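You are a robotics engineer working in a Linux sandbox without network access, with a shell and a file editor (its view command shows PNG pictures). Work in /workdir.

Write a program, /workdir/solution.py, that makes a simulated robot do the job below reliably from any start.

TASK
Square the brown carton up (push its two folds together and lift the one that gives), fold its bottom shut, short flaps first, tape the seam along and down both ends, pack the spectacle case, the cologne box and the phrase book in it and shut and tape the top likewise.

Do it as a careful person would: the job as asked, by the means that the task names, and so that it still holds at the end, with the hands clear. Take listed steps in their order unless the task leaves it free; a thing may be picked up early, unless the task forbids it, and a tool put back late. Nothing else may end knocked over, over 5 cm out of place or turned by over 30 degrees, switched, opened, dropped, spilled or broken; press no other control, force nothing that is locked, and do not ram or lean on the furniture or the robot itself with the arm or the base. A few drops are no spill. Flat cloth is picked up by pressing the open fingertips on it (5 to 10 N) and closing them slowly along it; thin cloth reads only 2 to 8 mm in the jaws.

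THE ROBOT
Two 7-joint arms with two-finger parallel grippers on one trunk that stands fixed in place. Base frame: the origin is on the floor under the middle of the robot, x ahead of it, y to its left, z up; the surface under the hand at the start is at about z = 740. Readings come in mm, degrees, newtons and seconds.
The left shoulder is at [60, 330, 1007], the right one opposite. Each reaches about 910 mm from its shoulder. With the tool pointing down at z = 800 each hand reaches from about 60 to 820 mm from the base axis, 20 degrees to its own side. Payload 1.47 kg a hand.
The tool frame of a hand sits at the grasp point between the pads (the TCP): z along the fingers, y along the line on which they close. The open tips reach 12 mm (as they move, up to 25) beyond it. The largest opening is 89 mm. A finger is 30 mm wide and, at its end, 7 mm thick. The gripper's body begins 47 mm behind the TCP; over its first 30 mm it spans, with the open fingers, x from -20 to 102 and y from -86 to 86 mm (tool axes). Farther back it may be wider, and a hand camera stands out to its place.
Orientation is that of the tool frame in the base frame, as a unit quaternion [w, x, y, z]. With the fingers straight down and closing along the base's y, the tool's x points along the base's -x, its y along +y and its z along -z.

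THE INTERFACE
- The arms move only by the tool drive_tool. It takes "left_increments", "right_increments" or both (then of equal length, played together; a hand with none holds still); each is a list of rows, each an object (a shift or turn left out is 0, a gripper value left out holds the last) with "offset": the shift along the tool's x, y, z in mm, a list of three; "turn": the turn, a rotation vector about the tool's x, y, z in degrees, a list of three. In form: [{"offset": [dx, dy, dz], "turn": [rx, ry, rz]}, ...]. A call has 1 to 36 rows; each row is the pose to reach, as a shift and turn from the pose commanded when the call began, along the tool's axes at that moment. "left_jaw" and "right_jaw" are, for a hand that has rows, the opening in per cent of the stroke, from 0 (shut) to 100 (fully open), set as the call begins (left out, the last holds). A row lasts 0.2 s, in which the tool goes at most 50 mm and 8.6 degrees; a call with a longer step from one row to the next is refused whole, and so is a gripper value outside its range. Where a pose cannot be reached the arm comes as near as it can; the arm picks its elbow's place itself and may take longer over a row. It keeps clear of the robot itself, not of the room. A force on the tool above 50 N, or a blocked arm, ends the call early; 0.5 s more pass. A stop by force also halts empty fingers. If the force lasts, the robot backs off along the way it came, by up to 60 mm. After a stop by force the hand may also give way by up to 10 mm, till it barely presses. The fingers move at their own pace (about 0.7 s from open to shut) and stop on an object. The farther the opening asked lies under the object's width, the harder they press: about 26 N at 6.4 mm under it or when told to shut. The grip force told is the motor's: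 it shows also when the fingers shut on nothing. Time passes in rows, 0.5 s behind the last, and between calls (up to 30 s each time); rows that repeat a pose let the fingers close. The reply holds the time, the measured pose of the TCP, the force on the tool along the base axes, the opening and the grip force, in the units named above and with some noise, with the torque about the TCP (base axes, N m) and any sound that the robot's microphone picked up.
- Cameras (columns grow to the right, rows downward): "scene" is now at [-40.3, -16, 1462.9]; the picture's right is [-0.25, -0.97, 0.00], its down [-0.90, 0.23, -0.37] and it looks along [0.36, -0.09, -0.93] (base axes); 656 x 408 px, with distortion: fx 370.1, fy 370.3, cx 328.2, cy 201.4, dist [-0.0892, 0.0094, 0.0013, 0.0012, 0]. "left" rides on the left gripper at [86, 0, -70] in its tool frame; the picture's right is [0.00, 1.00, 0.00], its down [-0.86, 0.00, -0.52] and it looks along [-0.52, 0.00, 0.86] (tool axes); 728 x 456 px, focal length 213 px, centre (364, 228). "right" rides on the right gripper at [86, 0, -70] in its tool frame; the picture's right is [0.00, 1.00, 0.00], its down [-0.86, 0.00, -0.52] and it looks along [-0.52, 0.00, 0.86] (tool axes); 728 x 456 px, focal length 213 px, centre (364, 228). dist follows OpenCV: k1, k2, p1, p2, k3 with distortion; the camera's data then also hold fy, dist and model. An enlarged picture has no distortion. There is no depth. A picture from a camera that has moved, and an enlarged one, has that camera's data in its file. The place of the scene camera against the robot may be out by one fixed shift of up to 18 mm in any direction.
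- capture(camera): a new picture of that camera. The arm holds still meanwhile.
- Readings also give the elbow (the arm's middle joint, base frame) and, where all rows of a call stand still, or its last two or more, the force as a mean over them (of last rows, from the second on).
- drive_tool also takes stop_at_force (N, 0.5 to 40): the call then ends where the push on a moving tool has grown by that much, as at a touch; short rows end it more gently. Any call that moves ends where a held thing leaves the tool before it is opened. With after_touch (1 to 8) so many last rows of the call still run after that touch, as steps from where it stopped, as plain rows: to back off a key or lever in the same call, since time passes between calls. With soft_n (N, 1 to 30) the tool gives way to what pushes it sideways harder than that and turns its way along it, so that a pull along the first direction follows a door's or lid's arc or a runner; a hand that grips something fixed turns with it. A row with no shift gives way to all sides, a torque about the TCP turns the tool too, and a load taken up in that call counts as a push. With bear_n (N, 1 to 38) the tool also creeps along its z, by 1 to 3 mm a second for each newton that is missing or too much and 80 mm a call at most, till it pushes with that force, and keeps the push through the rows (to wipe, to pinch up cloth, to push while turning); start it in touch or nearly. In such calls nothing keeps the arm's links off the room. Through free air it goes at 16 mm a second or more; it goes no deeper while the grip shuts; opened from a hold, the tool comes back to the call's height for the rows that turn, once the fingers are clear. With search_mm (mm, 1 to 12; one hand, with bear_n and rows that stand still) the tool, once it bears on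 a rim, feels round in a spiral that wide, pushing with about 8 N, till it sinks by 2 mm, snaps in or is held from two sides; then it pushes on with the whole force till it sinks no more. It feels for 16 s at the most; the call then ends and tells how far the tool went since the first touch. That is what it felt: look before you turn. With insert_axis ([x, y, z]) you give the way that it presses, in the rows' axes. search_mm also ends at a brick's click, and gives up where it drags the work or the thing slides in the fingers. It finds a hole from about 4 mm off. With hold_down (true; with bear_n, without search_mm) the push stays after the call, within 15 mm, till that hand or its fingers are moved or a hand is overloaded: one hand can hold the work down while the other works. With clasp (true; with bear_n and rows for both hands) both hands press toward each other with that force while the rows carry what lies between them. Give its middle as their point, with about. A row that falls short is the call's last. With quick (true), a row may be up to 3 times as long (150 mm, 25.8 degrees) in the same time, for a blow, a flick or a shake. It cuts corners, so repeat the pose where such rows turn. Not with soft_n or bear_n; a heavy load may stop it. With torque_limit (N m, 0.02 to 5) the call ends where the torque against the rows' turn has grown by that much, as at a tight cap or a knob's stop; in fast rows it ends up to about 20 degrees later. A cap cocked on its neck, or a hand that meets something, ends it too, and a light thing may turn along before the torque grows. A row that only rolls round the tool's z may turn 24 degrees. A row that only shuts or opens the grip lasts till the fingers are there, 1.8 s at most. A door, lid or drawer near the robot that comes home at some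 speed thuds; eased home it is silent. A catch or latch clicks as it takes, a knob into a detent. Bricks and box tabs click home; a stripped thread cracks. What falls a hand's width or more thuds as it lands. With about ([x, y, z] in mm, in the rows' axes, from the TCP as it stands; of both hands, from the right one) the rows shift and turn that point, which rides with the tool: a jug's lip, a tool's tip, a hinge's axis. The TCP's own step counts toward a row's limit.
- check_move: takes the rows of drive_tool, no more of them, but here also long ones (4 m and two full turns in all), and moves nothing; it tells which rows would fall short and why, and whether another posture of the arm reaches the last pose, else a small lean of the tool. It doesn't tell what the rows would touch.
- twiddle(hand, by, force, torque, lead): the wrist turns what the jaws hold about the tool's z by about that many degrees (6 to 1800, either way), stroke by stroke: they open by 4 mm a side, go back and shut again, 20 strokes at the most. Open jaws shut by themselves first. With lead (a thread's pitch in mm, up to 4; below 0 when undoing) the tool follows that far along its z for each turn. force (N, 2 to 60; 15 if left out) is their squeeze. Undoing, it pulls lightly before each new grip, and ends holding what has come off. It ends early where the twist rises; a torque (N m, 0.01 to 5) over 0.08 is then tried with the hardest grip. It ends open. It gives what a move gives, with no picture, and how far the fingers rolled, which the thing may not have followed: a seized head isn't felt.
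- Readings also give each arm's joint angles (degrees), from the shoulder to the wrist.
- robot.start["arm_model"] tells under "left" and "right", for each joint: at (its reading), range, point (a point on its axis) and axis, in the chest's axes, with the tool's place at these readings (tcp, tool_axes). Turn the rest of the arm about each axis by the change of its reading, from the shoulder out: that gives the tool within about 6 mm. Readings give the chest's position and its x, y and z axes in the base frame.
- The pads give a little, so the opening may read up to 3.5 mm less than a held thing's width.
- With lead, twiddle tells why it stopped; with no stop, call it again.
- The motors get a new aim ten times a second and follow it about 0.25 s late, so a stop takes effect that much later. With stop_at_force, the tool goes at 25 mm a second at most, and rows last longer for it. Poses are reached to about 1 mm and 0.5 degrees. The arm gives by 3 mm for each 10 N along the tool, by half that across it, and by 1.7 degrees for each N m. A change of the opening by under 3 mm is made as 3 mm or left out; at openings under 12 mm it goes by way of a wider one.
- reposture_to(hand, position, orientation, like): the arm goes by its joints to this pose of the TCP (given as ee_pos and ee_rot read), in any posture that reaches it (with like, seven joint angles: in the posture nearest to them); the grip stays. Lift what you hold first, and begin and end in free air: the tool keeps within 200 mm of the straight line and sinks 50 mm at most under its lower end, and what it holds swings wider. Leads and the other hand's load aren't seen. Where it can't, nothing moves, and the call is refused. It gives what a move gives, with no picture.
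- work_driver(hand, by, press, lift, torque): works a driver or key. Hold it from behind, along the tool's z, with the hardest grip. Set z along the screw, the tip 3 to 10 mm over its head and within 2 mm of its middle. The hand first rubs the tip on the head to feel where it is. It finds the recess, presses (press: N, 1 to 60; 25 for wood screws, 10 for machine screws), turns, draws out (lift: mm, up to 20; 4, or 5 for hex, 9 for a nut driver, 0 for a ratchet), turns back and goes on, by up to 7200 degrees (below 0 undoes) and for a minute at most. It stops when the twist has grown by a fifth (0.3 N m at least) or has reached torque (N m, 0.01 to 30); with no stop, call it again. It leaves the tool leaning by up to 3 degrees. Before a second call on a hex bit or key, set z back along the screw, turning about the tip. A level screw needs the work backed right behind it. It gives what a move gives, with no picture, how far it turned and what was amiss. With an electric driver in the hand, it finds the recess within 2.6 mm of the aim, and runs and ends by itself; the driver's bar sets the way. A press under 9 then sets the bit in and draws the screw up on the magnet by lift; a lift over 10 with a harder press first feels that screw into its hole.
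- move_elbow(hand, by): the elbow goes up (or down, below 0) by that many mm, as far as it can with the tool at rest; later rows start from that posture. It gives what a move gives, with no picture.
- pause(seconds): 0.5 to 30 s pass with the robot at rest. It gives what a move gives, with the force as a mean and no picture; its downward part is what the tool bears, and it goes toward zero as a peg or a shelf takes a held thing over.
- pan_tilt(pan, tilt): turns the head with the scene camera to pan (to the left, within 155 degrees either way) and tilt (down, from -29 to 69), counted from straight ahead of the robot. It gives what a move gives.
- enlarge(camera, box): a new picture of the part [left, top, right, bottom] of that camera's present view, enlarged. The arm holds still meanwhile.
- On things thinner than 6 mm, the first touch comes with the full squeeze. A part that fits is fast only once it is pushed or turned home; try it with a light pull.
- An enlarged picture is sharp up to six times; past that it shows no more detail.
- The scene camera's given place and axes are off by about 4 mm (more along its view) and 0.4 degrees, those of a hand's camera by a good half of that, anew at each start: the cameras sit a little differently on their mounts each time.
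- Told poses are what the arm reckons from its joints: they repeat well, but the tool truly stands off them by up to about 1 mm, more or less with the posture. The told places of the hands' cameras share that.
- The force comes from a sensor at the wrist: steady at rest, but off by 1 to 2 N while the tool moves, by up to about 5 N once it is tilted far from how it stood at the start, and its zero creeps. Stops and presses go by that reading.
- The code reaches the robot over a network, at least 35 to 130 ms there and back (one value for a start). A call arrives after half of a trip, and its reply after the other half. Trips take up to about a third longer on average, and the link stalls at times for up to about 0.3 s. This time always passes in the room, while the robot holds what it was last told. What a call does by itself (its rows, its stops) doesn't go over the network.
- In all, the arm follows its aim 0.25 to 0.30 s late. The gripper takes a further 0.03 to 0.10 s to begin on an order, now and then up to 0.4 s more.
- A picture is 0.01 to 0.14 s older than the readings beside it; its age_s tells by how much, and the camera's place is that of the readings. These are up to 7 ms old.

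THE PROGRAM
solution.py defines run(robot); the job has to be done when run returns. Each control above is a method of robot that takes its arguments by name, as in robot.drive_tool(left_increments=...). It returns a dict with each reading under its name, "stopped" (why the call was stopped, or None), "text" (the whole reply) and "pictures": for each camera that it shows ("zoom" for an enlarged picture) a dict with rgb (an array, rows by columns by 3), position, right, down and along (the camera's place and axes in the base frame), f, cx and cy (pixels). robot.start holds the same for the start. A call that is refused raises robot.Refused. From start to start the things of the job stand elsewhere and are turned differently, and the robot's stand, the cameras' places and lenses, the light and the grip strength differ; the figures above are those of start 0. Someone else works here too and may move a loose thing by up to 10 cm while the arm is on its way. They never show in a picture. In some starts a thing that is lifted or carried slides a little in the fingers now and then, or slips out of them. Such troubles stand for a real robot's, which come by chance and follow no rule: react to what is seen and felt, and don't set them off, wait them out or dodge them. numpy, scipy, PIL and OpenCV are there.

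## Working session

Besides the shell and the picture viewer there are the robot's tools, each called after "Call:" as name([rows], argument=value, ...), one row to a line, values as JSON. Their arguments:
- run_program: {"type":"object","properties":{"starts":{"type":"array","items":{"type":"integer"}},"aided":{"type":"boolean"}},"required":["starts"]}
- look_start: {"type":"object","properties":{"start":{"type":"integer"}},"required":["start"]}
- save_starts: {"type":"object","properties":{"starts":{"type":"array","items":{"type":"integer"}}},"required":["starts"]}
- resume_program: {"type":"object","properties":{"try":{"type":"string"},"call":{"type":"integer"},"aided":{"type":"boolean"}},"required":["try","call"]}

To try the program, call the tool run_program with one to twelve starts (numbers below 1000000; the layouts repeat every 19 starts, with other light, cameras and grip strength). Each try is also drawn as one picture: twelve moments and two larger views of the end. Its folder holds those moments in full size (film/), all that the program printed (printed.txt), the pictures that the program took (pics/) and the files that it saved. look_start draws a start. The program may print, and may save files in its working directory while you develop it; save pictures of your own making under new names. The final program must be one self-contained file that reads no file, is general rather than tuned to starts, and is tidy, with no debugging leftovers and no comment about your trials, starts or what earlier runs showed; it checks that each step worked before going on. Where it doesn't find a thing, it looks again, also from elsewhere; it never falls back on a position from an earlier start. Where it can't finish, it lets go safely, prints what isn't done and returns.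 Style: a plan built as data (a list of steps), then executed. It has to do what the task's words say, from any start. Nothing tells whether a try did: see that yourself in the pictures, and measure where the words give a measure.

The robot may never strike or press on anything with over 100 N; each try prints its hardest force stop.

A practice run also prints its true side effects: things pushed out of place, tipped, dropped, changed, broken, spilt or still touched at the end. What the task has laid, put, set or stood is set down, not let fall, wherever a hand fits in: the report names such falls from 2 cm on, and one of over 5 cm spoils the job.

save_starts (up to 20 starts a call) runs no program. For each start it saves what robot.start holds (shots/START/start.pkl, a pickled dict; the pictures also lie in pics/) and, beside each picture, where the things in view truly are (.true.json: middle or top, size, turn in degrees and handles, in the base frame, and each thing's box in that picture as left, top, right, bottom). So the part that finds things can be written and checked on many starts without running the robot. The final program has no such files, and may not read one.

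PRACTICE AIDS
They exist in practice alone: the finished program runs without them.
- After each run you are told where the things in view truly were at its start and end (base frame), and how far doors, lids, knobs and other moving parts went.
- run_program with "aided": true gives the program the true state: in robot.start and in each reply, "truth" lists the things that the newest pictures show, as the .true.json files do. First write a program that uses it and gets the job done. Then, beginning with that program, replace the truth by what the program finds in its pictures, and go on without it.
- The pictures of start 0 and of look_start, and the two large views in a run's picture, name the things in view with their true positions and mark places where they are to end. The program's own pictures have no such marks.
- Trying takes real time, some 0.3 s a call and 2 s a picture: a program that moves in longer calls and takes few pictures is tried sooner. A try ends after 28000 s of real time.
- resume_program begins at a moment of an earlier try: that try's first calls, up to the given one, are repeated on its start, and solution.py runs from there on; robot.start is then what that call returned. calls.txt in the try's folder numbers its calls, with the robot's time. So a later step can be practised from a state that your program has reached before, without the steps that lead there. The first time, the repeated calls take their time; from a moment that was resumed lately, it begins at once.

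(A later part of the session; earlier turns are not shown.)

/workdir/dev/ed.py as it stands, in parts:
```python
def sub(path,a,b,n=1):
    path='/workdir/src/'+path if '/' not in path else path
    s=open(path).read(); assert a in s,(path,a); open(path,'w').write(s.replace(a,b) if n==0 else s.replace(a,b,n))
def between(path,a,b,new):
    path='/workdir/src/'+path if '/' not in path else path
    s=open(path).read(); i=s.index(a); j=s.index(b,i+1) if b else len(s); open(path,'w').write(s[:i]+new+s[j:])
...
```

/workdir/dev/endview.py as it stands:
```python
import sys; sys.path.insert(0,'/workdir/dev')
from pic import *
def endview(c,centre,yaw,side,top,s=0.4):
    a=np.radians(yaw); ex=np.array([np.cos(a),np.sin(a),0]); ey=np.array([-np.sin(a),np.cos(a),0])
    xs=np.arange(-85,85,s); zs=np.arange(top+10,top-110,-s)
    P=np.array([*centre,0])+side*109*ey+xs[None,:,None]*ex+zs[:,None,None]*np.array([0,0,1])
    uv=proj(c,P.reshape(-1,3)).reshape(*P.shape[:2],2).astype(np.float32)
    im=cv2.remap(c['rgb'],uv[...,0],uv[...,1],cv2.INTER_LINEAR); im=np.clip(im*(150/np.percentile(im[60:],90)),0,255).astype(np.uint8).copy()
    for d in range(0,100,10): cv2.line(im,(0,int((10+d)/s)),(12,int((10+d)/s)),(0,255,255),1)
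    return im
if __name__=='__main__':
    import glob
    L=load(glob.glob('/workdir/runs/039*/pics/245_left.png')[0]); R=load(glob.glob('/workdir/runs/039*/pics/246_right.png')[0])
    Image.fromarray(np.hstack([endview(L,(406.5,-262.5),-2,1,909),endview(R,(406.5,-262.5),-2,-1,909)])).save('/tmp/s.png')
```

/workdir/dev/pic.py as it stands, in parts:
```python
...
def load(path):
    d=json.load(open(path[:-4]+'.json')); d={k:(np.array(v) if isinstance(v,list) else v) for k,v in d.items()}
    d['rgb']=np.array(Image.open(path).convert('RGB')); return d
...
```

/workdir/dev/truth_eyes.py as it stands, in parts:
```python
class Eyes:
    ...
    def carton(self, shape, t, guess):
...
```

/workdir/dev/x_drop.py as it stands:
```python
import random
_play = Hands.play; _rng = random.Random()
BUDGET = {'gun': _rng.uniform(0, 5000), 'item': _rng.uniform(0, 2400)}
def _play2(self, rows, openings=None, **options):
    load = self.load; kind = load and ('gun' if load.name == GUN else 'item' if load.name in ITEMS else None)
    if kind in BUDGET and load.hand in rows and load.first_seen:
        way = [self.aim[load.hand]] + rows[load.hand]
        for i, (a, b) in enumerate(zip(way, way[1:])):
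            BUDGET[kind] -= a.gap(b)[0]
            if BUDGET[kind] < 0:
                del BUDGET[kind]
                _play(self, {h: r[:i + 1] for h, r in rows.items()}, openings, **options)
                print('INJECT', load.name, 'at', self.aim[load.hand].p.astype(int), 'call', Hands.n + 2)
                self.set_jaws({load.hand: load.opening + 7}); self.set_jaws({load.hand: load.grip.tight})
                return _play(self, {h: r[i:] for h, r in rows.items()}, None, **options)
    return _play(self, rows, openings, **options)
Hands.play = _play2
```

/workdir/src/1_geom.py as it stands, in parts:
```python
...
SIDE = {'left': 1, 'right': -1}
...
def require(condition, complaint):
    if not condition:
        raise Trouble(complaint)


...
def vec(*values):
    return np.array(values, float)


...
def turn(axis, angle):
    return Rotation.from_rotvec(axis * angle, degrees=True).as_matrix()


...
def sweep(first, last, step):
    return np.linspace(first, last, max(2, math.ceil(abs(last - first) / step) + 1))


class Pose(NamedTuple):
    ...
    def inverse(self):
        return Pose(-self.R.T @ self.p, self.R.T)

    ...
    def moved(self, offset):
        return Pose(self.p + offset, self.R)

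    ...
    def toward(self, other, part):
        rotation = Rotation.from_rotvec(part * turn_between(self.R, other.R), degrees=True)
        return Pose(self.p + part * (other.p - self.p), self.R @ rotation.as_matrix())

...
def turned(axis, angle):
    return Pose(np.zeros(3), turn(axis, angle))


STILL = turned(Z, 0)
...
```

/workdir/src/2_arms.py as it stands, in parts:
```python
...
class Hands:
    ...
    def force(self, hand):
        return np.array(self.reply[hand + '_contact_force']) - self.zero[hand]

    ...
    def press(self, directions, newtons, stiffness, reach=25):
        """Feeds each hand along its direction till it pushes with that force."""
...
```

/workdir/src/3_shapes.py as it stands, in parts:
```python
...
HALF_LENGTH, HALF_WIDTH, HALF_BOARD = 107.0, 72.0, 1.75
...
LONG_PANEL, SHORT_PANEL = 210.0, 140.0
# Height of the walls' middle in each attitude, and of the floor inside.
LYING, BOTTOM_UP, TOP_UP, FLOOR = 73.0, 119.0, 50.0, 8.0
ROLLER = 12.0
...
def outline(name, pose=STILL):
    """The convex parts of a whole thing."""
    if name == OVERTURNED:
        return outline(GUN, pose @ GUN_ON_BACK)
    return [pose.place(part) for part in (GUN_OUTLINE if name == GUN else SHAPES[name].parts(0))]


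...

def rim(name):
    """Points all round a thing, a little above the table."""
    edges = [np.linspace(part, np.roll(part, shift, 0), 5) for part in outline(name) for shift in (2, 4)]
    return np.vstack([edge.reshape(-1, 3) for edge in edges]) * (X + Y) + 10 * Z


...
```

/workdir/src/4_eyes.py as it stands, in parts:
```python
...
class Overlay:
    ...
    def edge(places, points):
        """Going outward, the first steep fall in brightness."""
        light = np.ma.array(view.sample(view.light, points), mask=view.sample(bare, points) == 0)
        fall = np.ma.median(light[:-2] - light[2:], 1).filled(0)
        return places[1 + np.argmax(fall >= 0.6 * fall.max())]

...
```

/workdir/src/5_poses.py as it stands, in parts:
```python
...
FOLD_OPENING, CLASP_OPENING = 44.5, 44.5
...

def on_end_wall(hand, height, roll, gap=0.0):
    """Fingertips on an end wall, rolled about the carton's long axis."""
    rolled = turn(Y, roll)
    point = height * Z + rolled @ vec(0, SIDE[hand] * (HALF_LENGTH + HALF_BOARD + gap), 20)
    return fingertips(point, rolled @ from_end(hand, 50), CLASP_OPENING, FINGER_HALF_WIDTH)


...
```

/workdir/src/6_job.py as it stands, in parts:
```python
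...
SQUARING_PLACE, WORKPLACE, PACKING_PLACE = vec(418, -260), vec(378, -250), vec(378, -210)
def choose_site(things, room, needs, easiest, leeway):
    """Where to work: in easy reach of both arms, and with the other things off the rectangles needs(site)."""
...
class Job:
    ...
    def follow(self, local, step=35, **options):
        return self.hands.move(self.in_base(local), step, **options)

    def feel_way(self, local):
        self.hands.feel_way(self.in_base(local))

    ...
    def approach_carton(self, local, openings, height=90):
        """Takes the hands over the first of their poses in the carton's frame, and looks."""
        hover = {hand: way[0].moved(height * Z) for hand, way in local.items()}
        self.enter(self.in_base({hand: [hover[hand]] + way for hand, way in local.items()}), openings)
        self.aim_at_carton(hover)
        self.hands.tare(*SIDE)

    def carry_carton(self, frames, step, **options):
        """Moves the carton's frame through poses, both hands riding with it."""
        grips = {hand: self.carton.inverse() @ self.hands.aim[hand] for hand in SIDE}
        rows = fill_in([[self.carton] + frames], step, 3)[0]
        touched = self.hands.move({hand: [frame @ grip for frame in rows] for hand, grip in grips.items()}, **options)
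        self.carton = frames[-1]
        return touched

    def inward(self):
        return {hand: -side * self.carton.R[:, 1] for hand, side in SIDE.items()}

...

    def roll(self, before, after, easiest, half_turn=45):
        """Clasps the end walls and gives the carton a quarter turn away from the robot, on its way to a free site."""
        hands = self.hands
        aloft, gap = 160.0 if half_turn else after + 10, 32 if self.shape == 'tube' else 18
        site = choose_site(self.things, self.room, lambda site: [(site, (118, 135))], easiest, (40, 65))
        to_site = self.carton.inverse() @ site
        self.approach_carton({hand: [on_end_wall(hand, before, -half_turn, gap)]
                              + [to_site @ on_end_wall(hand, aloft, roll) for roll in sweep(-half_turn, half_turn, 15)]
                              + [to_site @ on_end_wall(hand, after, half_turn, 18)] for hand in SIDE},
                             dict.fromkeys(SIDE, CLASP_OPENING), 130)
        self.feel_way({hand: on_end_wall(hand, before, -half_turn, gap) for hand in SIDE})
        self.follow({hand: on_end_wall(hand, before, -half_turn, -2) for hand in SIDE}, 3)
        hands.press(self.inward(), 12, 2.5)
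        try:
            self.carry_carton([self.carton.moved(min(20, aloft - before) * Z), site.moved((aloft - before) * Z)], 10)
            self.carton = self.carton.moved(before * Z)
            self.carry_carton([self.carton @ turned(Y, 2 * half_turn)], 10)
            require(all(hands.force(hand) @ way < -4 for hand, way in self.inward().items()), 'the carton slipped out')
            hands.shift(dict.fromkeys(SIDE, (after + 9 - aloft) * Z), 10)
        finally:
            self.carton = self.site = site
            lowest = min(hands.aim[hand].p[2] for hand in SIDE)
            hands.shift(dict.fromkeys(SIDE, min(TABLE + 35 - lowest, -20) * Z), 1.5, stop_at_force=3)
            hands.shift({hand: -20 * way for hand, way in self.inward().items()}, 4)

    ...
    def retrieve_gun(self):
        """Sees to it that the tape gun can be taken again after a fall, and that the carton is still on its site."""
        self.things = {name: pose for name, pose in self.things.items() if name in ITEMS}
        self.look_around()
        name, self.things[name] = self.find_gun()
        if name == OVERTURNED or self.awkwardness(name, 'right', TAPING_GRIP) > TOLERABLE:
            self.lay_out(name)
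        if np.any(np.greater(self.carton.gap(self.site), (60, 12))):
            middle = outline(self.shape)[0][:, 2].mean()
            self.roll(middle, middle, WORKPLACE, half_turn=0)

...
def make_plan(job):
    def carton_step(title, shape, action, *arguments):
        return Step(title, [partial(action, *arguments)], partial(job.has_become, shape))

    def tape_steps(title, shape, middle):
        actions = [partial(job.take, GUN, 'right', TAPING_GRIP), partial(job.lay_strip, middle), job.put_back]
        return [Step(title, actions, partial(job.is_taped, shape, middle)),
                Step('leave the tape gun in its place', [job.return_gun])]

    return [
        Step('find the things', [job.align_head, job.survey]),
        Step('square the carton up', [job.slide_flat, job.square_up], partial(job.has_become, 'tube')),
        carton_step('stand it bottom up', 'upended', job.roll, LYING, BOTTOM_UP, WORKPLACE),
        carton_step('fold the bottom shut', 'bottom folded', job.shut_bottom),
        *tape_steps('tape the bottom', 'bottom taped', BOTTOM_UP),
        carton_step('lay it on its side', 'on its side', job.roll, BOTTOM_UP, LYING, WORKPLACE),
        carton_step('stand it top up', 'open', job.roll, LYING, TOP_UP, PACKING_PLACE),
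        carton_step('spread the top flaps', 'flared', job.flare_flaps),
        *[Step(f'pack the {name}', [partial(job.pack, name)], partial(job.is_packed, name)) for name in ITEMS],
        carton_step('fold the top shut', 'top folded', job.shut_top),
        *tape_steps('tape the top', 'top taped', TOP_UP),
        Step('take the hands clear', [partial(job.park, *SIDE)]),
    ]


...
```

```bash
cd /workdir; cat dev/ends.py | head -40; grep -n "bottom taped" runs/075_start153/log.txt runs/075_start144/log.txt | head -4; grep -m1 '"bottom taped"' runs/075_start153/looks.jsonl | cut -c1-120; grep -m1 '"bottom taped"' runs/075_start144/looks.jsonl | cut -c1-120; ls runs/075_start153/pics | sed -n '1,200p' | grep png | tr '\n' ' '
```

```text
import sys,glob,json; sys.path.insert(0,'/workdir/dev')
from endview import *
d=sorted(glob.glob('/workdir/runs/*'))[-1] if len(sys.argv)<2 else glob.glob(f'/workdir/runs/{int(sys.argv[1]):03d}_start'+(sys.argv[2] if len(sys.argv)>2 else '*'))[0]
t={x['name'].replace('brown carton ',''):x for l in open(d+'/truth.jsonl') for x in json.loads(l)['truth']}
c=(np.array(t['left wall']['centre'])+t['right wall']['centre'])/2; yaw=t['brown carton']['yaw']+90
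L=load(sorted(glob.glob(d+'/pics/*_left.png'))[-1]); R=load(sorted(glob.glob(d+'/pics/*_right.png'))[-1])
a=np.hstack([endview(L,c[:2],yaw,1,c[2]+50),endview(R,c[:2],yaw,-1,c[2]+50)]); b=cv2.resize(np.hstack([L['rgb'],R['rgb']]),(a.shape[1],a.shape[1]*456//1456))
Image.fromarray(np.vstack([a,b])).save('/tmp/s.png')
runs/075_start153/log.txt:86:   see bottom taped [lr] at [ 382.1 -230.4] -3.1 bend 7 misfit 0.04 moved 4 err [-0.9  2.1] -0.1
runs/075_start153/log.txt:95:   see bottom taped [lr] at [ 381.8 -231.8] -3.0 bend 8 misfit 0.03 moved 1 err [-1.2  0.7] -0.0
runs/075_start153/log.txt:98:   see bottom taped [lr] at [ 347.8 -226.1] 0.6 bend 2 misfit 0.11 moved 33 err [-34.7  -3.6] -0.4
runs/075_start144/log.txt:72:   see bottom taped [lr] at [ 385.  -240.6] 0.7 bend 0 misfit 0.06 moved 9 err [-2.   0.4] 1.7
{"shots": [["left", 13], ["right", 16]], "n": 269, "load": null, "reply": {"left_ee_pos": [396.6, -24.5, 1071.2], "left_
{"shots": [["left", 12], ["right", 15]], "n": 238, "load": null, "reply": {"left_ee_pos": [388.4, -43.4, 1072.4], "left_
000_left.png 000_right.png 000_scene.png 013_scene.png 019_left.png 026_scene.png 028_scene.png 029_scene.png 036_left.png 037_right.png 055_left.png 056_right.png 067_left.png 068_right.png 097_left.png 098_right.png 099_scene.png 107_left.png 108_right.png 131_scene.png 137_left.png 138_right.png 146_left.png 147_right.png 169_left.png 170_right.png 171_scene.png 178_left.png 179_right.png 205_left.png 206_right.png 207_scene.png 217_right.png 223_right.png 235_left.png 236_right.png 252_right.png 292_right.png 305_left.png 306_right.png 307_scene.png 308_scene.png 315_left.png 316_right.png 336_left.png 337_right.png 338_scene.png 345_left.png 346_right.png 366_left.png 367_right.png 368_scene.png 375_left.png 376_right.png 390_left.png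 391_right.png 392_scene.png 402_right.png 407_right.png 417_scene.png 418_scene.png 419_left.png 420_right.png 425_right.png 430_right.png 433_right.png 435_right.png 442_scene.png 443_left.png 444_right.png 445_scene.png 455_left.png 460_left.png 463_left.png 465_left.png 472_scene.png 473_left.png 474_right.png 475_scene.png 481_left.png 494_left.png 501_left.png 507_left.png 510_left.png 512_left.png 518_scene.png 519_left.png 520_right.png 521_scene.png 528_left.png 529_right.png 561_left.png 562_right.png 563_scene.png 573_right.png 578_right.png 589_left.png 590_right.png 605_right.png 646_right.png 
```

```bash
cd /workdir; cat dev/endview.py; cat > /tmp/e.py <<'E'
import sys,glob,json; sys.path.insert(0,'/workdir/dev')
from endview import *
rows=[]
for run in sys.argv[1:]:
    d='/workdir/runs/'+run; heard=[l.split()[1] for l in open(d+'/log.txt') if l.startswith('   heard')]
    looks=[json.loads(l) for l in open(d+'/looks.jsonl')]
    for shape,top,h in (('bottom taped',740+119+50,heard[0]),('top taped',740+100,heard[-1])):
        k=[l for l in looks if l['shape']==shape][0]
        P={c:load(sorted(glob.glob(f'{d}/pics/*_{c}.png'))[s]) for c,s in k['shots']}
        t=k['true'] or k['guess']
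        a=np.hstack([endview(P['left'],np.array(t[:2]),t[2],1,top),endview(P['right'],np.array(t[:2]),t[2],-1,top)])
        a=np.ascontiguousarray(np.clip(a*2.0,0,255).astype(np.uint8)); a=cv2.resize(a,(640,a.shape[0]*640//a.shape[1])); cv2.putText(a,run[4:]+' '+h,(5,16),0,.5,(255,255,255),1); rows.append(a)
Image.fromarray(np.vstack([np.hstack(rows[i:i+2]) for i in range(0,len(rows),2)])).save('/tmp/s.png')
E
python3 /tmp/e.py 075_start153 075_start144 075_start139 075_start143
```

```text
import sys; sys.path.insert(0,'/workdir/dev')
from pic import *
def endview(c,centre,yaw,side,top,s=0.4):
    a=np.radians(yaw); ex=np.array([np.cos(a),np.sin(a),0]); ey=np.array([-np.sin(a),np.cos(a),0])
    xs=np.arange(-85,85,s); zs=np.arange(top+10,top-110,-s)
    P=np.array([*centre,0])+side*109*ey+xs[None,:,None]*ex+zs[:,None,None]*np.array([0,0,1])
    uv=proj(c,P.reshape(-1,3)).reshape(*P.shape[:2],2).astype(np.float32)
    im=cv2.remap(c['rgb'],uv[...,0],uv[...,1],cv2.INTER_LINEAR); im=np.clip(im*(150/np.percentile(im[60:],90)),0,255).astype(np.uint8).copy()
    for d in range(0,100,10): cv2.line(im,(0,int((10+d)/s)),(12,int((10+d)/s)),(0,255,255),1)
    return im
if __name__=='__main__':
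    import glob
    L=load(glob.glob('/workdir/runs/039*/pics/245_left.png')[0]); R=load(glob.glob('/workdir/runs/039*/pics/246_right.png')[0])
    Image.fromarray(np.hstack([endview(L,(406.5,-262.5),-2,1,909),endview(R,(406.5,-262.5),-2,-1,909)])).save('/tmp/s.png')
```

View /tmp/s.png

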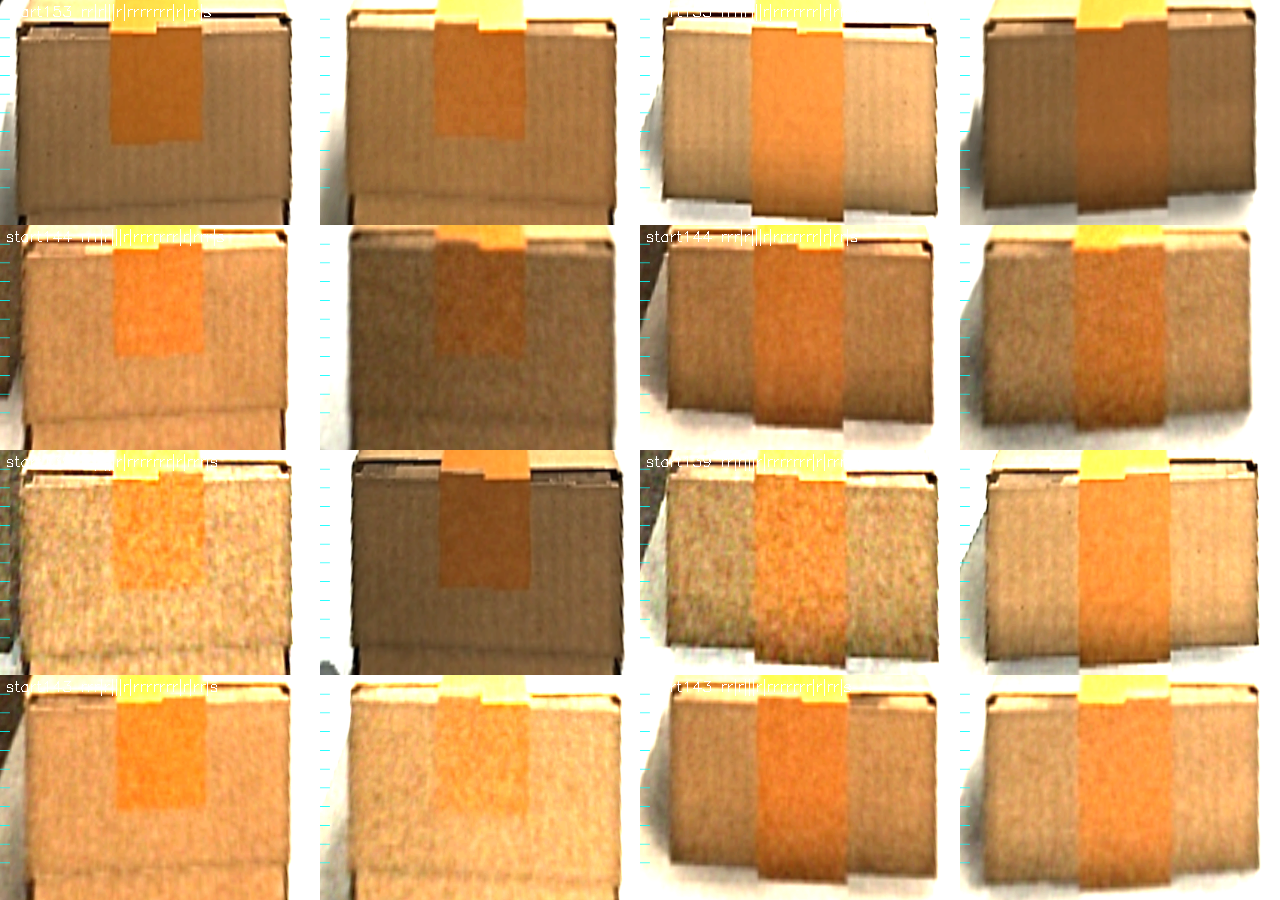

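```bash
cd /workdir; cp -r src /tmp/src_bak_075; grep -n "LYING\|BOTTOM_UP\|TOP_UP" src/*.py | cut -c1-150; grep -n "roll" dev/t_dry.py dev/dry.py dev/t_moved.py dev/x_drop.py 2>/dev/null | head; cat dev/t_dry.py
```

```text
src/3_shapes.py:8:LYING, BOTTOM_UP, TOP_UP, FLOOR = 73.0, 119.0, 50.0, 8.0
src/4_eyes.py:196:    mouth = carton.place(block((-HALF_WIDTH, HALF_WIDTH), (-HALF_LENGTH, HALF_LENGTH), [TOP_UP + SHORT_HINGE]))
src/4_eyes.py:199:    pixel = view.depth(carton.p + TOP_UP * Z) / view.f
src/5_poses.py:51:    return on_flap((BOTTOM_UP + SHORT_HINGE) * Z - HALF_LENGTH * way, way, angle, 45, leaning(hand, 17))
src/5_poses.py:57:    hinge = vec(0, -5 * SIDE[hand], BOTTOM_UP + LONG_HINGE) - HALF_WIDTH * way
src/5_poses.py:63:    hinge = vec(0, SIDE[hand] * HALF_LENGTH, TOP_UP + SHORT_HINGE)
src/5_poses.py:75:    pose = on_flap(vec(0, along, TOP_UP + LONG_HINGE) - HALF_WIDTH * way, way, max(angle, 0), 52, R)
src/5_poses.py:82:    return on_flap(vec(0, 12 * SIDE[hand], TOP_UP + LONG_HINGE) + HALF_WIDTH * way, way, angle, 55, from_end(hand, 55))
src/6_job.py:281:                        wide['right'].at_height(TOP_UP + 190), wide['right']]
src/6_job.py:639:        carton_step('stand it bottom up', 'upended', job.roll, LYING, BOTTOM_UP, WORKPLACE),
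src/6_job.py:641:        *tape_steps('tape the bottom', 'bottom taped', BOTTOM_UP),
src/6_job.py:642:        carton_step('lay it on its side', 'on its side', job.roll, BOTTOM_UP, LYING, WORKPLACE),
src/6_job.py:643:        carton_step('stand it top up', 'open', job.roll, LYING, TOP_UP, PACKING_PLACE),
src/6_job.py:647:        *tape_steps('tape the top', 'top taped', TOP_UP),
exec(open('/workdir/dev/dry.py').read())
for k in map(int,sys.argv[1:]):
    f,t,r=saved(k); print(k,*dry(f,t,r),flush=True)
```

```bash
cd /workdir; cat dev/dry.py | head -70; cat dev/do
```

```text
"""kinematic dry run of the whole job: dry(flat, things, room, site) -> faults per step"""
exec(open('/workdir/dev/offline.py').read())
def peek(*a): pass
def note(*a): print(*a)
class DryHands(Hands):
    def __init__(s):
        super().__init__(FakeRobot); s.reply=dict(START); s.log=[]
        for h in SIDE: set_joints(s,h,HOME[h])
    def rank_postures(s,*a):
        r=super().rank_postures(*a); s.last=r[1].min(); return r
    def falling_short(s,rows):
        for h,r in rows.items():
            g=np.array([a.gap(b) for a,b in zip(r,r[1:])]).sum(0); s.longest=np.maximum(getattr(s,'longest',0),g)
        return []
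    def call(s,name,**k):
        if name=='reposture_to': set_joints(s,k['hand'],k['like']); s.log.append(s.last)
        return {'stopped':None}
    def play(s,rows,openings=None,**o):
        for h,ps in rows.items():
            q=s.joints(h)[None]
            for p in ps[2::3]+ps[-1:]: q,m=s.arms[h].solve(q,p,3)
            set_joints(s,h,q[0]); s.aim[h]=ps[-1]
    def check_load(s): pass
    def press(s,*a,**k): pass
    def pose(s,h): return s.aim[h] if hasattr(s,'aim') and not getattr(s,'raw',0) else Hands.pose(s,h)
    def opening(s,h): return s.load.grip.width if s.load else 50
_sj=set_joints
def set_joints(h,hand,q): h.raw=1; _sj(h,hand,q); h.raw=0
class DryEyes:
    def __init__(s,h): s.hands=h
    def look(s,c): return []
    def load_in_hand(s): return s.hands.load.grip.tool.inverse()
    def watch_load(s): return 0,0
def dry(flat,things,room,steps=range(1,16),show=('pack fault',)):
    global require,print,find,shows_tape,area_inside
    job=Job(FakeRobot); job.hands=DryHands(); job.eyes=DryEyes(job.hands); job.carton,job.things,job.room=flat,dict(things),room
    out=[]; notes=[]
    import builtins; require=lambda *a:None; print=lambda *a:notes.append(round(float(a[1]),2)) if a[0] in show else None; find=lambda n,v,g,r:Sighting(g,0,0)
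    job.is_packed=lambda n:job.things.pop(n)
    plan=make_plan(job)
    for i in steps:
        job.hands.log=[]
        for a in plan[i].actions: a()
        if plan[i].check: plan[i].check()
        out.append(round(float(max(job.hands.log or [0])),2))
    print=builtins.print
    return job.carton.p[:2],job.hands.longest,out,notes
def layout(k):
    T={t['name']:t for c in('scene','left','right') for t in json.load(open(f'/workdir/shots/{k}/pics/000_{c}.true.json'))['things']}
    st=pickle.load(open(f'/workdir/shots/{k}/start.pkl','rb')); h=fake_hands(st); V=[View(st['pictures'][c],h.outlines()) for c in('scene','left','right')]
    def thing(n):
        t=T.get({'flat':'brown carton','tape gun':'red tape gun'}.get(n,n))
        if t is None: return min((find(n,[v],on_table(450,-200),900) for v in V),key=lambda s:s.misfit).pose
        if n=='flat': return on_table(*t['centre'][:2],t['yaw']+90)@Pose(-70*Y,np.eye(3))
        if n=='tape gun': return on_table(*t['centre'][:2],t['yaw'])@Pose(vec(141.5,-50.2,0),np.eye(3))
        return on_table(*t['centre'][:2],t['yaw']+(90 if t['size'][0]<t['size'][1] else 0))
    flat=thing('flat'); things={n:thing(n) for n in['tape gun',*ITEMS]}
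    return flat,things,find_room(V[0],flat,things)
def saved(k):
    f,t,r=pickle.load(open('/workdir/dev/layouts.pkl','rb'))[k]; return on_table(*f),{n:on_table(*p) for n,p in t.items()},Room(*r)
#!/bin/bash
# run a python edit script from stdin with ed.py loaded
cd /workdir/dev && python3 -c "from ed import *
import sys; exec(sys.stdin.read())"
```

```bash
cd /workdir; dev/do <<'E'
sub(S, """# Height of the walls' middle in each attitude, and of the floor inside.
LYING, BOTTOM_UP, TOP_UP, FLOOR = 73.0, 119.0, 50.0, 8.0""", """# Height of the walls' middle either way up, and of the floor inside.
BOTTOM_UP, TOP_UP, FLOOR = 119.0, 50.0, 8.0""")
sub(S, '''def rim(name):''', '''def middle_of(shape):
    return outline(shape)[0][:, 2].mean() * Z


def tipped(shape, angle):
    """Pose of a carton that is rolled about its middle, and stands on its lowest edge."""
    pose = turned(Y, angle) @ STILL.moved(-middle_of(shape))
    return pose.moved(-np.vstack(outline(shape, pose))[:, 2].min() * Z)


def rim(name):''')
sub(P, '''def on_end_wall(hand, height, roll, gap=0.0):
    """Fingertips on an end wall, rolled about the carton's long axis."""
    rolled = turn(Y, roll)
    point = height * Z + rolled @ vec(0, SIDE[hand] * (HALF_LENGTH + HALF_BOARD + gap), 20)''', '''def on_end_wall(hand, shape, roll, gap=0.0):
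    """Fingertips on an end wall, rolled about the carton's long axis."""
    rolled = turn(Y, roll)
    point = middle_of(shape) + rolled @ vec(0, SIDE[hand] * (HALF_LENGTH + HALF_BOARD + gap), 20)''')
between(J, '    def roll(self, before', '        finally:', '''    def roll(self, easiest, angle=90):
        """Clasps the end walls and, close over the table, takes the carton to a free site and rolls it away."""
        hands = self.hands
        site = choose_site(self.things, self.room, lambda site: [
            (self.carton.toward(site, part), (118, 135)) for part in (0.5, 1)], easiest, (40, 65))
        frames = [site @ tipped(self.shape, part).moved(20 * Z) for part in sweep(0, angle, 15)]
        gap = 32 if self.shape == 'tube' else 18
        beside, clasp = ({hand: on_end_wall(hand, self.shape, -angle / 2, off) for hand in SIDE} for off in (gap, -2))
        rolling = [self.carton.inverse() @ frame for frame in [*frames, frames[-1].moved(-20 * Z)]]
        self.approach_carton({hand: [beside[hand], *[frame @ clasp[hand] for frame in rolling]] for hand in SIDE},
                             dict.fromkeys(SIDE, CLASP_OPENING), 130)
        self.feel_way(beside)
        self.follow(clasp, 3)
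        hands.press(self.inward(), 12, 2.5)
        try:
            self.carry_carton([self.carton.moved(20 * Z), *frames], 10)
            require(all(hands.force(hand) @ way < -4 for hand, way in self.inward().items()), 'the carton slipped out')
''')
sub(J, '''            middle = outline(self.shape)[0][:, 2].mean()
            self.roll(middle, middle, WORKPLACE, half_turn=0)''', '''            self.roll(WORKPLACE, angle=0)''')
sub(J, "job.roll, LYING, BOTTOM_UP, WORKPLACE", "job.roll, WORKPLACE")
sub(J, "job.roll, BOTTOM_UP, LYING, WORKPLACE", "job.roll, WORKPLACE")
sub(J, "job.roll, LYING, TOP_UP, PACKING_PLACE", "job.roll, PACKING_PLACE")
E
sed -n '/def roll/,/# -- the flaps/p' src/6_job.py; cat dev/ed.py; cat dev/offline.py | head -20
```

```text
    def roll(self, easiest, angle=90):
        """Clasps the end walls and, close over the table, takes the carton to a free site and rolls it away."""
        hands = self.hands
        site = choose_site(self.things, self.room, lambda site: [
            (self.carton.toward(site, part), (118, 135)) for part in (0.5, 1)], easiest, (40, 65))
        frames = [site @ tipped(self.shape, part).moved(20 * Z) for part in sweep(0, angle, 15)]
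        gap = 32 if self.shape == 'tube' else 18
        beside, clasp = ({hand: on_end_wall(hand, self.shape, -angle / 2, off) for hand in SIDE} for off in (gap, -2))
        rolling = [self.carton.inverse() @ frame for frame in [*frames, frames[-1].moved(-20 * Z)]]
        self.approach_carton({hand: [beside[hand], *[frame @ clasp[hand] for frame in rolling]] for hand in SIDE},
                             dict.fromkeys(SIDE, CLASP_OPENING), 130)
        self.feel_way(beside)
        self.follow(clasp, 3)
        hands.press(self.inward(), 12, 2.5)
        try:
            self.carry_carton([self.carton.moved(20 * Z), *frames], 10)
            require(all(hands.force(hand) @ way < -4 for hand, way in self.inward().items()), 'the carton slipped out')
        finally:
            self.carton = self.site = site
            lowest = min(hands.aim[hand].p[2] for hand in SIDE)
            hands.shift(dict.fromkeys(SIDE, min(TABLE + 35 - lowest, -20) * Z), 1.5, stop_at_force=3)
            hands.shift({hand: -20 * way for hand, way in self.inward().items()}, 4)

    # -- the flaps
def sub(path,a,b,n=1):
    path='/workdir/src/'+path if '/' not in path else path
    s=open(path).read(); assert a in s,(path,a); open(path,'w').write(s.replace(a,b) if n==0 else s.replace(a,b,n))
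def between(path,a,b,new):
    path='/workdir/src/'+path if '/' not in path else path
    s=open(path).read(); i=s.index(a); j=s.index(b,i+1) if b else len(s); open(path,'w').write(s[:i]+new+s[j:])
G,A,S,E,P,J='1_geom.py','2_arms.py','3_shapes.py','4_eyes.py','5_poses.py','6_job.py'
import glob,pickle,sys,json,time
exec(''.join(open(p).read() for p in sorted(glob.glob('/workdir/src/*.py'))))
sys.path.insert(0,'/workdir/dev')
from pic import load
from PIL import Image
np.set_printoptions(precision=1,suppress=True,linewidth=170)
START=pickle.load(open('/workdir/shots/0/start.pkl','rb'))
class FakeRobot: start=START
def fake_hands(reply=None):
    h=Hands(FakeRobot); h.reply={**START,**(reply or {})}; h.aim={k:h.pose(k) for k in SIDE}; return h
def set_joints(h,hand,q):
    p,R,_,_=h.arms[hand].forward(np.array(q,float)[None]); x,y,z,w=Rotation.from_matrix(R[0]).as_quat()
    h.reply={**h.reply,hand+'_joint angles':list(q),hand+'_ee_pos':p[0],hand+'_ee_rot':[w,x,y,z]}; h.aim[hand]=h.pose(hand)
HOME={'left':vec(-42,-38,-5,123,-3,94,-46),'right':vec(6,-50,-30,121,-23,103,-19)}
def draw(view,rgb,name,s,colours=None):
    ev=view.evidence(colours or SHAPES[name].colour); im=np.stack([np.clip(-ev,0,1)*120+ev.clip(0,1)*255,ev.clip(0,1)*255,np.clip(-ev,0,1)*160],2)*.5+np.clip(view.light*1.3,0,255)[...,None]*.5
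    im=im.astype(np.uint8).copy()
    if s is not None:
        m=view.mask([s.pose.place(p) for p in SHAPES[name].parts(s.bend)]); cv2.drawContours(im,cv2.findContours(m,cv2.RETR_LIST,cv2.CHAIN_APPROX_NONE)[0],-1,(0,255,255),1)
    return im
```

```bash
cd /workdir; awk 'length>120{print FILENAME": "FNR}' src/*.py; (for g in "0 1 2 3 4" "5 6 7 8 9" "10 11 12 13 14" "15 16 17 18"; do python3 dev/t_dry.py $g & done; wait) 2>&1 | sort -n | cut -c1-200
```

```text
0 [ 380. -210.] [1638.   178.6] [0.16, 0.43, 0.04, 0.76, 0.0, 0.41, 0.71, 0.12, 0.1, 0.09, 0.08, 0.36, 0.77, 0.0, 0.17] [0.08, 0.04, 0.08]
1 [ 380. -200.] [1784.9  178.6] [0.16, 1.13, 0.07, 0.78, 0.0, 0.6, 0.82, 0.12, 0.16, 0.12, 0.06, 0.45, 0.76, 0.0, 0.16] [0.1, 0.12, 0.06]
2 [ 380. -250.] [1541.7  207. ] [0.16, 0.42, 0.04, 0.64, 0.0, 0.42, 0.49, 0.12, 0.1, 0.09, 0.13, 0.33, 0.64, 0.0, 0.17] [0.09, 4.94, 0.02, 0.13]
3 [ 380. -210.] [1749.8  178.6] [0.19, 0.37, 0.04, 0.67, 0.0, 0.44, 0.71, 0.12, 0.16, 0.07, 0.1, 0.44, 0.66, 0.0, 0.17] [0.09, 0.07, 0.1]
4 [ 380. -260.] [1531.4  178.6] [0.18, 0.38, 0.05, 0.65, 0.0, 0.39, 0.47, 0.12, 0.1, 0.09, 0.11, 0.33, 0.65, 0.0, 0.17] [0.08, 6.69, 0.02, 0.11]
5 [ 380. -210.] [1556.2  198. ] [0.16, 0.43, 0.04, 0.67, 0.0, 0.44, 0.71, 0.12, 0.1, 0.09, 0.08, 0.36, 0.67, 0.0, 0.17] [0.08, 0.09, 0.08]
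6 [ 390. -210.] [1533.6  178.6] [0.16, 0.42, 0.04, 0.67, 0.0, 0.43, 0.63, 0.12, 0.17, 0.11, 0.07, 0.36, 0.67, 0.0, 0.17] [0.08, 0.11, 0.07]
7 [ 380. -220.] [1562.   178.6] [0.21, 0.44, 0.04, 0.65, 0.0, 0.44, 0.64, 0.12, 0.1, 0.09, 0.09, 0.34, 0.65, 0.0, 0.17] [0.1, 0.05, 0.09]
8 [ 380. -210.] [1656.4  186. ] [0.15, 0.58, 0.04, 0.7, 0.0, 0.44, 0.71, 0.12, 0.16, 0.05, 0.07, 0.36, 0.69, 0.0, 0.17] [0.14, 0.05, 0.07]
9 [ 400. -210.] [1373.9  192. ] [0.16, 0.42, 0.04, 0.65, 0.0, 0.39, 0.57, 0.12, 0.11, 0.03, 0.06, 0.43, 0.65, 0.0, 0.17] [0.11, 0.03, 0.06]
10 [ 380. -210.] [1551.5  196. ] [0.16, 0.43, 0.04, 0.72, 0.0, 0.42, 0.71, 0.12, 0.1, 0.09, 0.12, 0.44, 0.72, 0.0, 0.17] [0.06, 0.05, 0.12]
11 [ 390. -210.] [1373.9  178.6] [0.16, 0.41, 0.04, 0.65, 0.0, 0.42, 0.63, 0.12, 0.1, 0.04, 0.14, 0.43, 0.65, 0.0, 0.17] [0.08, 0.04, 27.85, 0.14]
12 [ 380. -210.] [1686.1  178.6] [0.16, 0.69, 0.04, 0.65, 0.0, 0.52, 0.68, 0.12, 0.16, 0.06, 0.13, 0.44, 0.64, 0.0, 0.17] [0.11, 0.06, 0.13]
13 [ 380. -210.] [1486.   178.6] [0.16, 0.53, 0.04, 0.78, 0.0, 0.46, 0.71, 0.12, 0.1, 0.09, 0.13, 0.44, 0.78, 0.0, 0.17] [0.06, 0.08, 0.13]
14 [ 380. -220.] [1588.3  178.6] [0.16, 0.44, 0.04, 0.66, 0.0, 0.43, 0.64, 0.12, 0.17, 0.05, 0.08, 0.34, 0.66, 0.0, 0.17] [0.07, 0.05, 0.08]
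15 [ 400. -230.] [1486.3  178.6] [0.17, 0.37, 0.05, 0.66, 0.0, 0.41, 0.5, 0.12, 0.1, 0.09, 0.12, 0.32, 0.66, 0.0, 0.17] [0.07, 0.05, 0.12]
16 [ 380. -210.] [1693.3  178.6] [0.16, 0.53, 0.04, 0.67, 0.0, 0.46, 0.71, 0.12, 0.16, 0.07, 0.11, 0.36, 0.66, 0.0, 0.17] [0.09, 0.07, 0.11]
17 [ 400. -210.] [1532.6  221. ] [0.15, 0.39, 0.04, 0.7, 0.0, 0.36, 0.57, 0.12, 0.1, 0.09, 0.13, 0.42, 0.71, 0.0, 0.17] [0.09, 0.05, 0.13]
18 [ 370. -210.] [1423.  222.] [0.16, 0.44, 0.05, 0.65, 0.0, 0.48, 0.78, 0.12, 0.1, 0.09, 0.13, 0.44, 0.65, 0.0, 0.16] [0.1, 0.03, 18.31, 0.13]
```

```bash
cd /workdir; dev/build quiet
```

```text
(no output)
```

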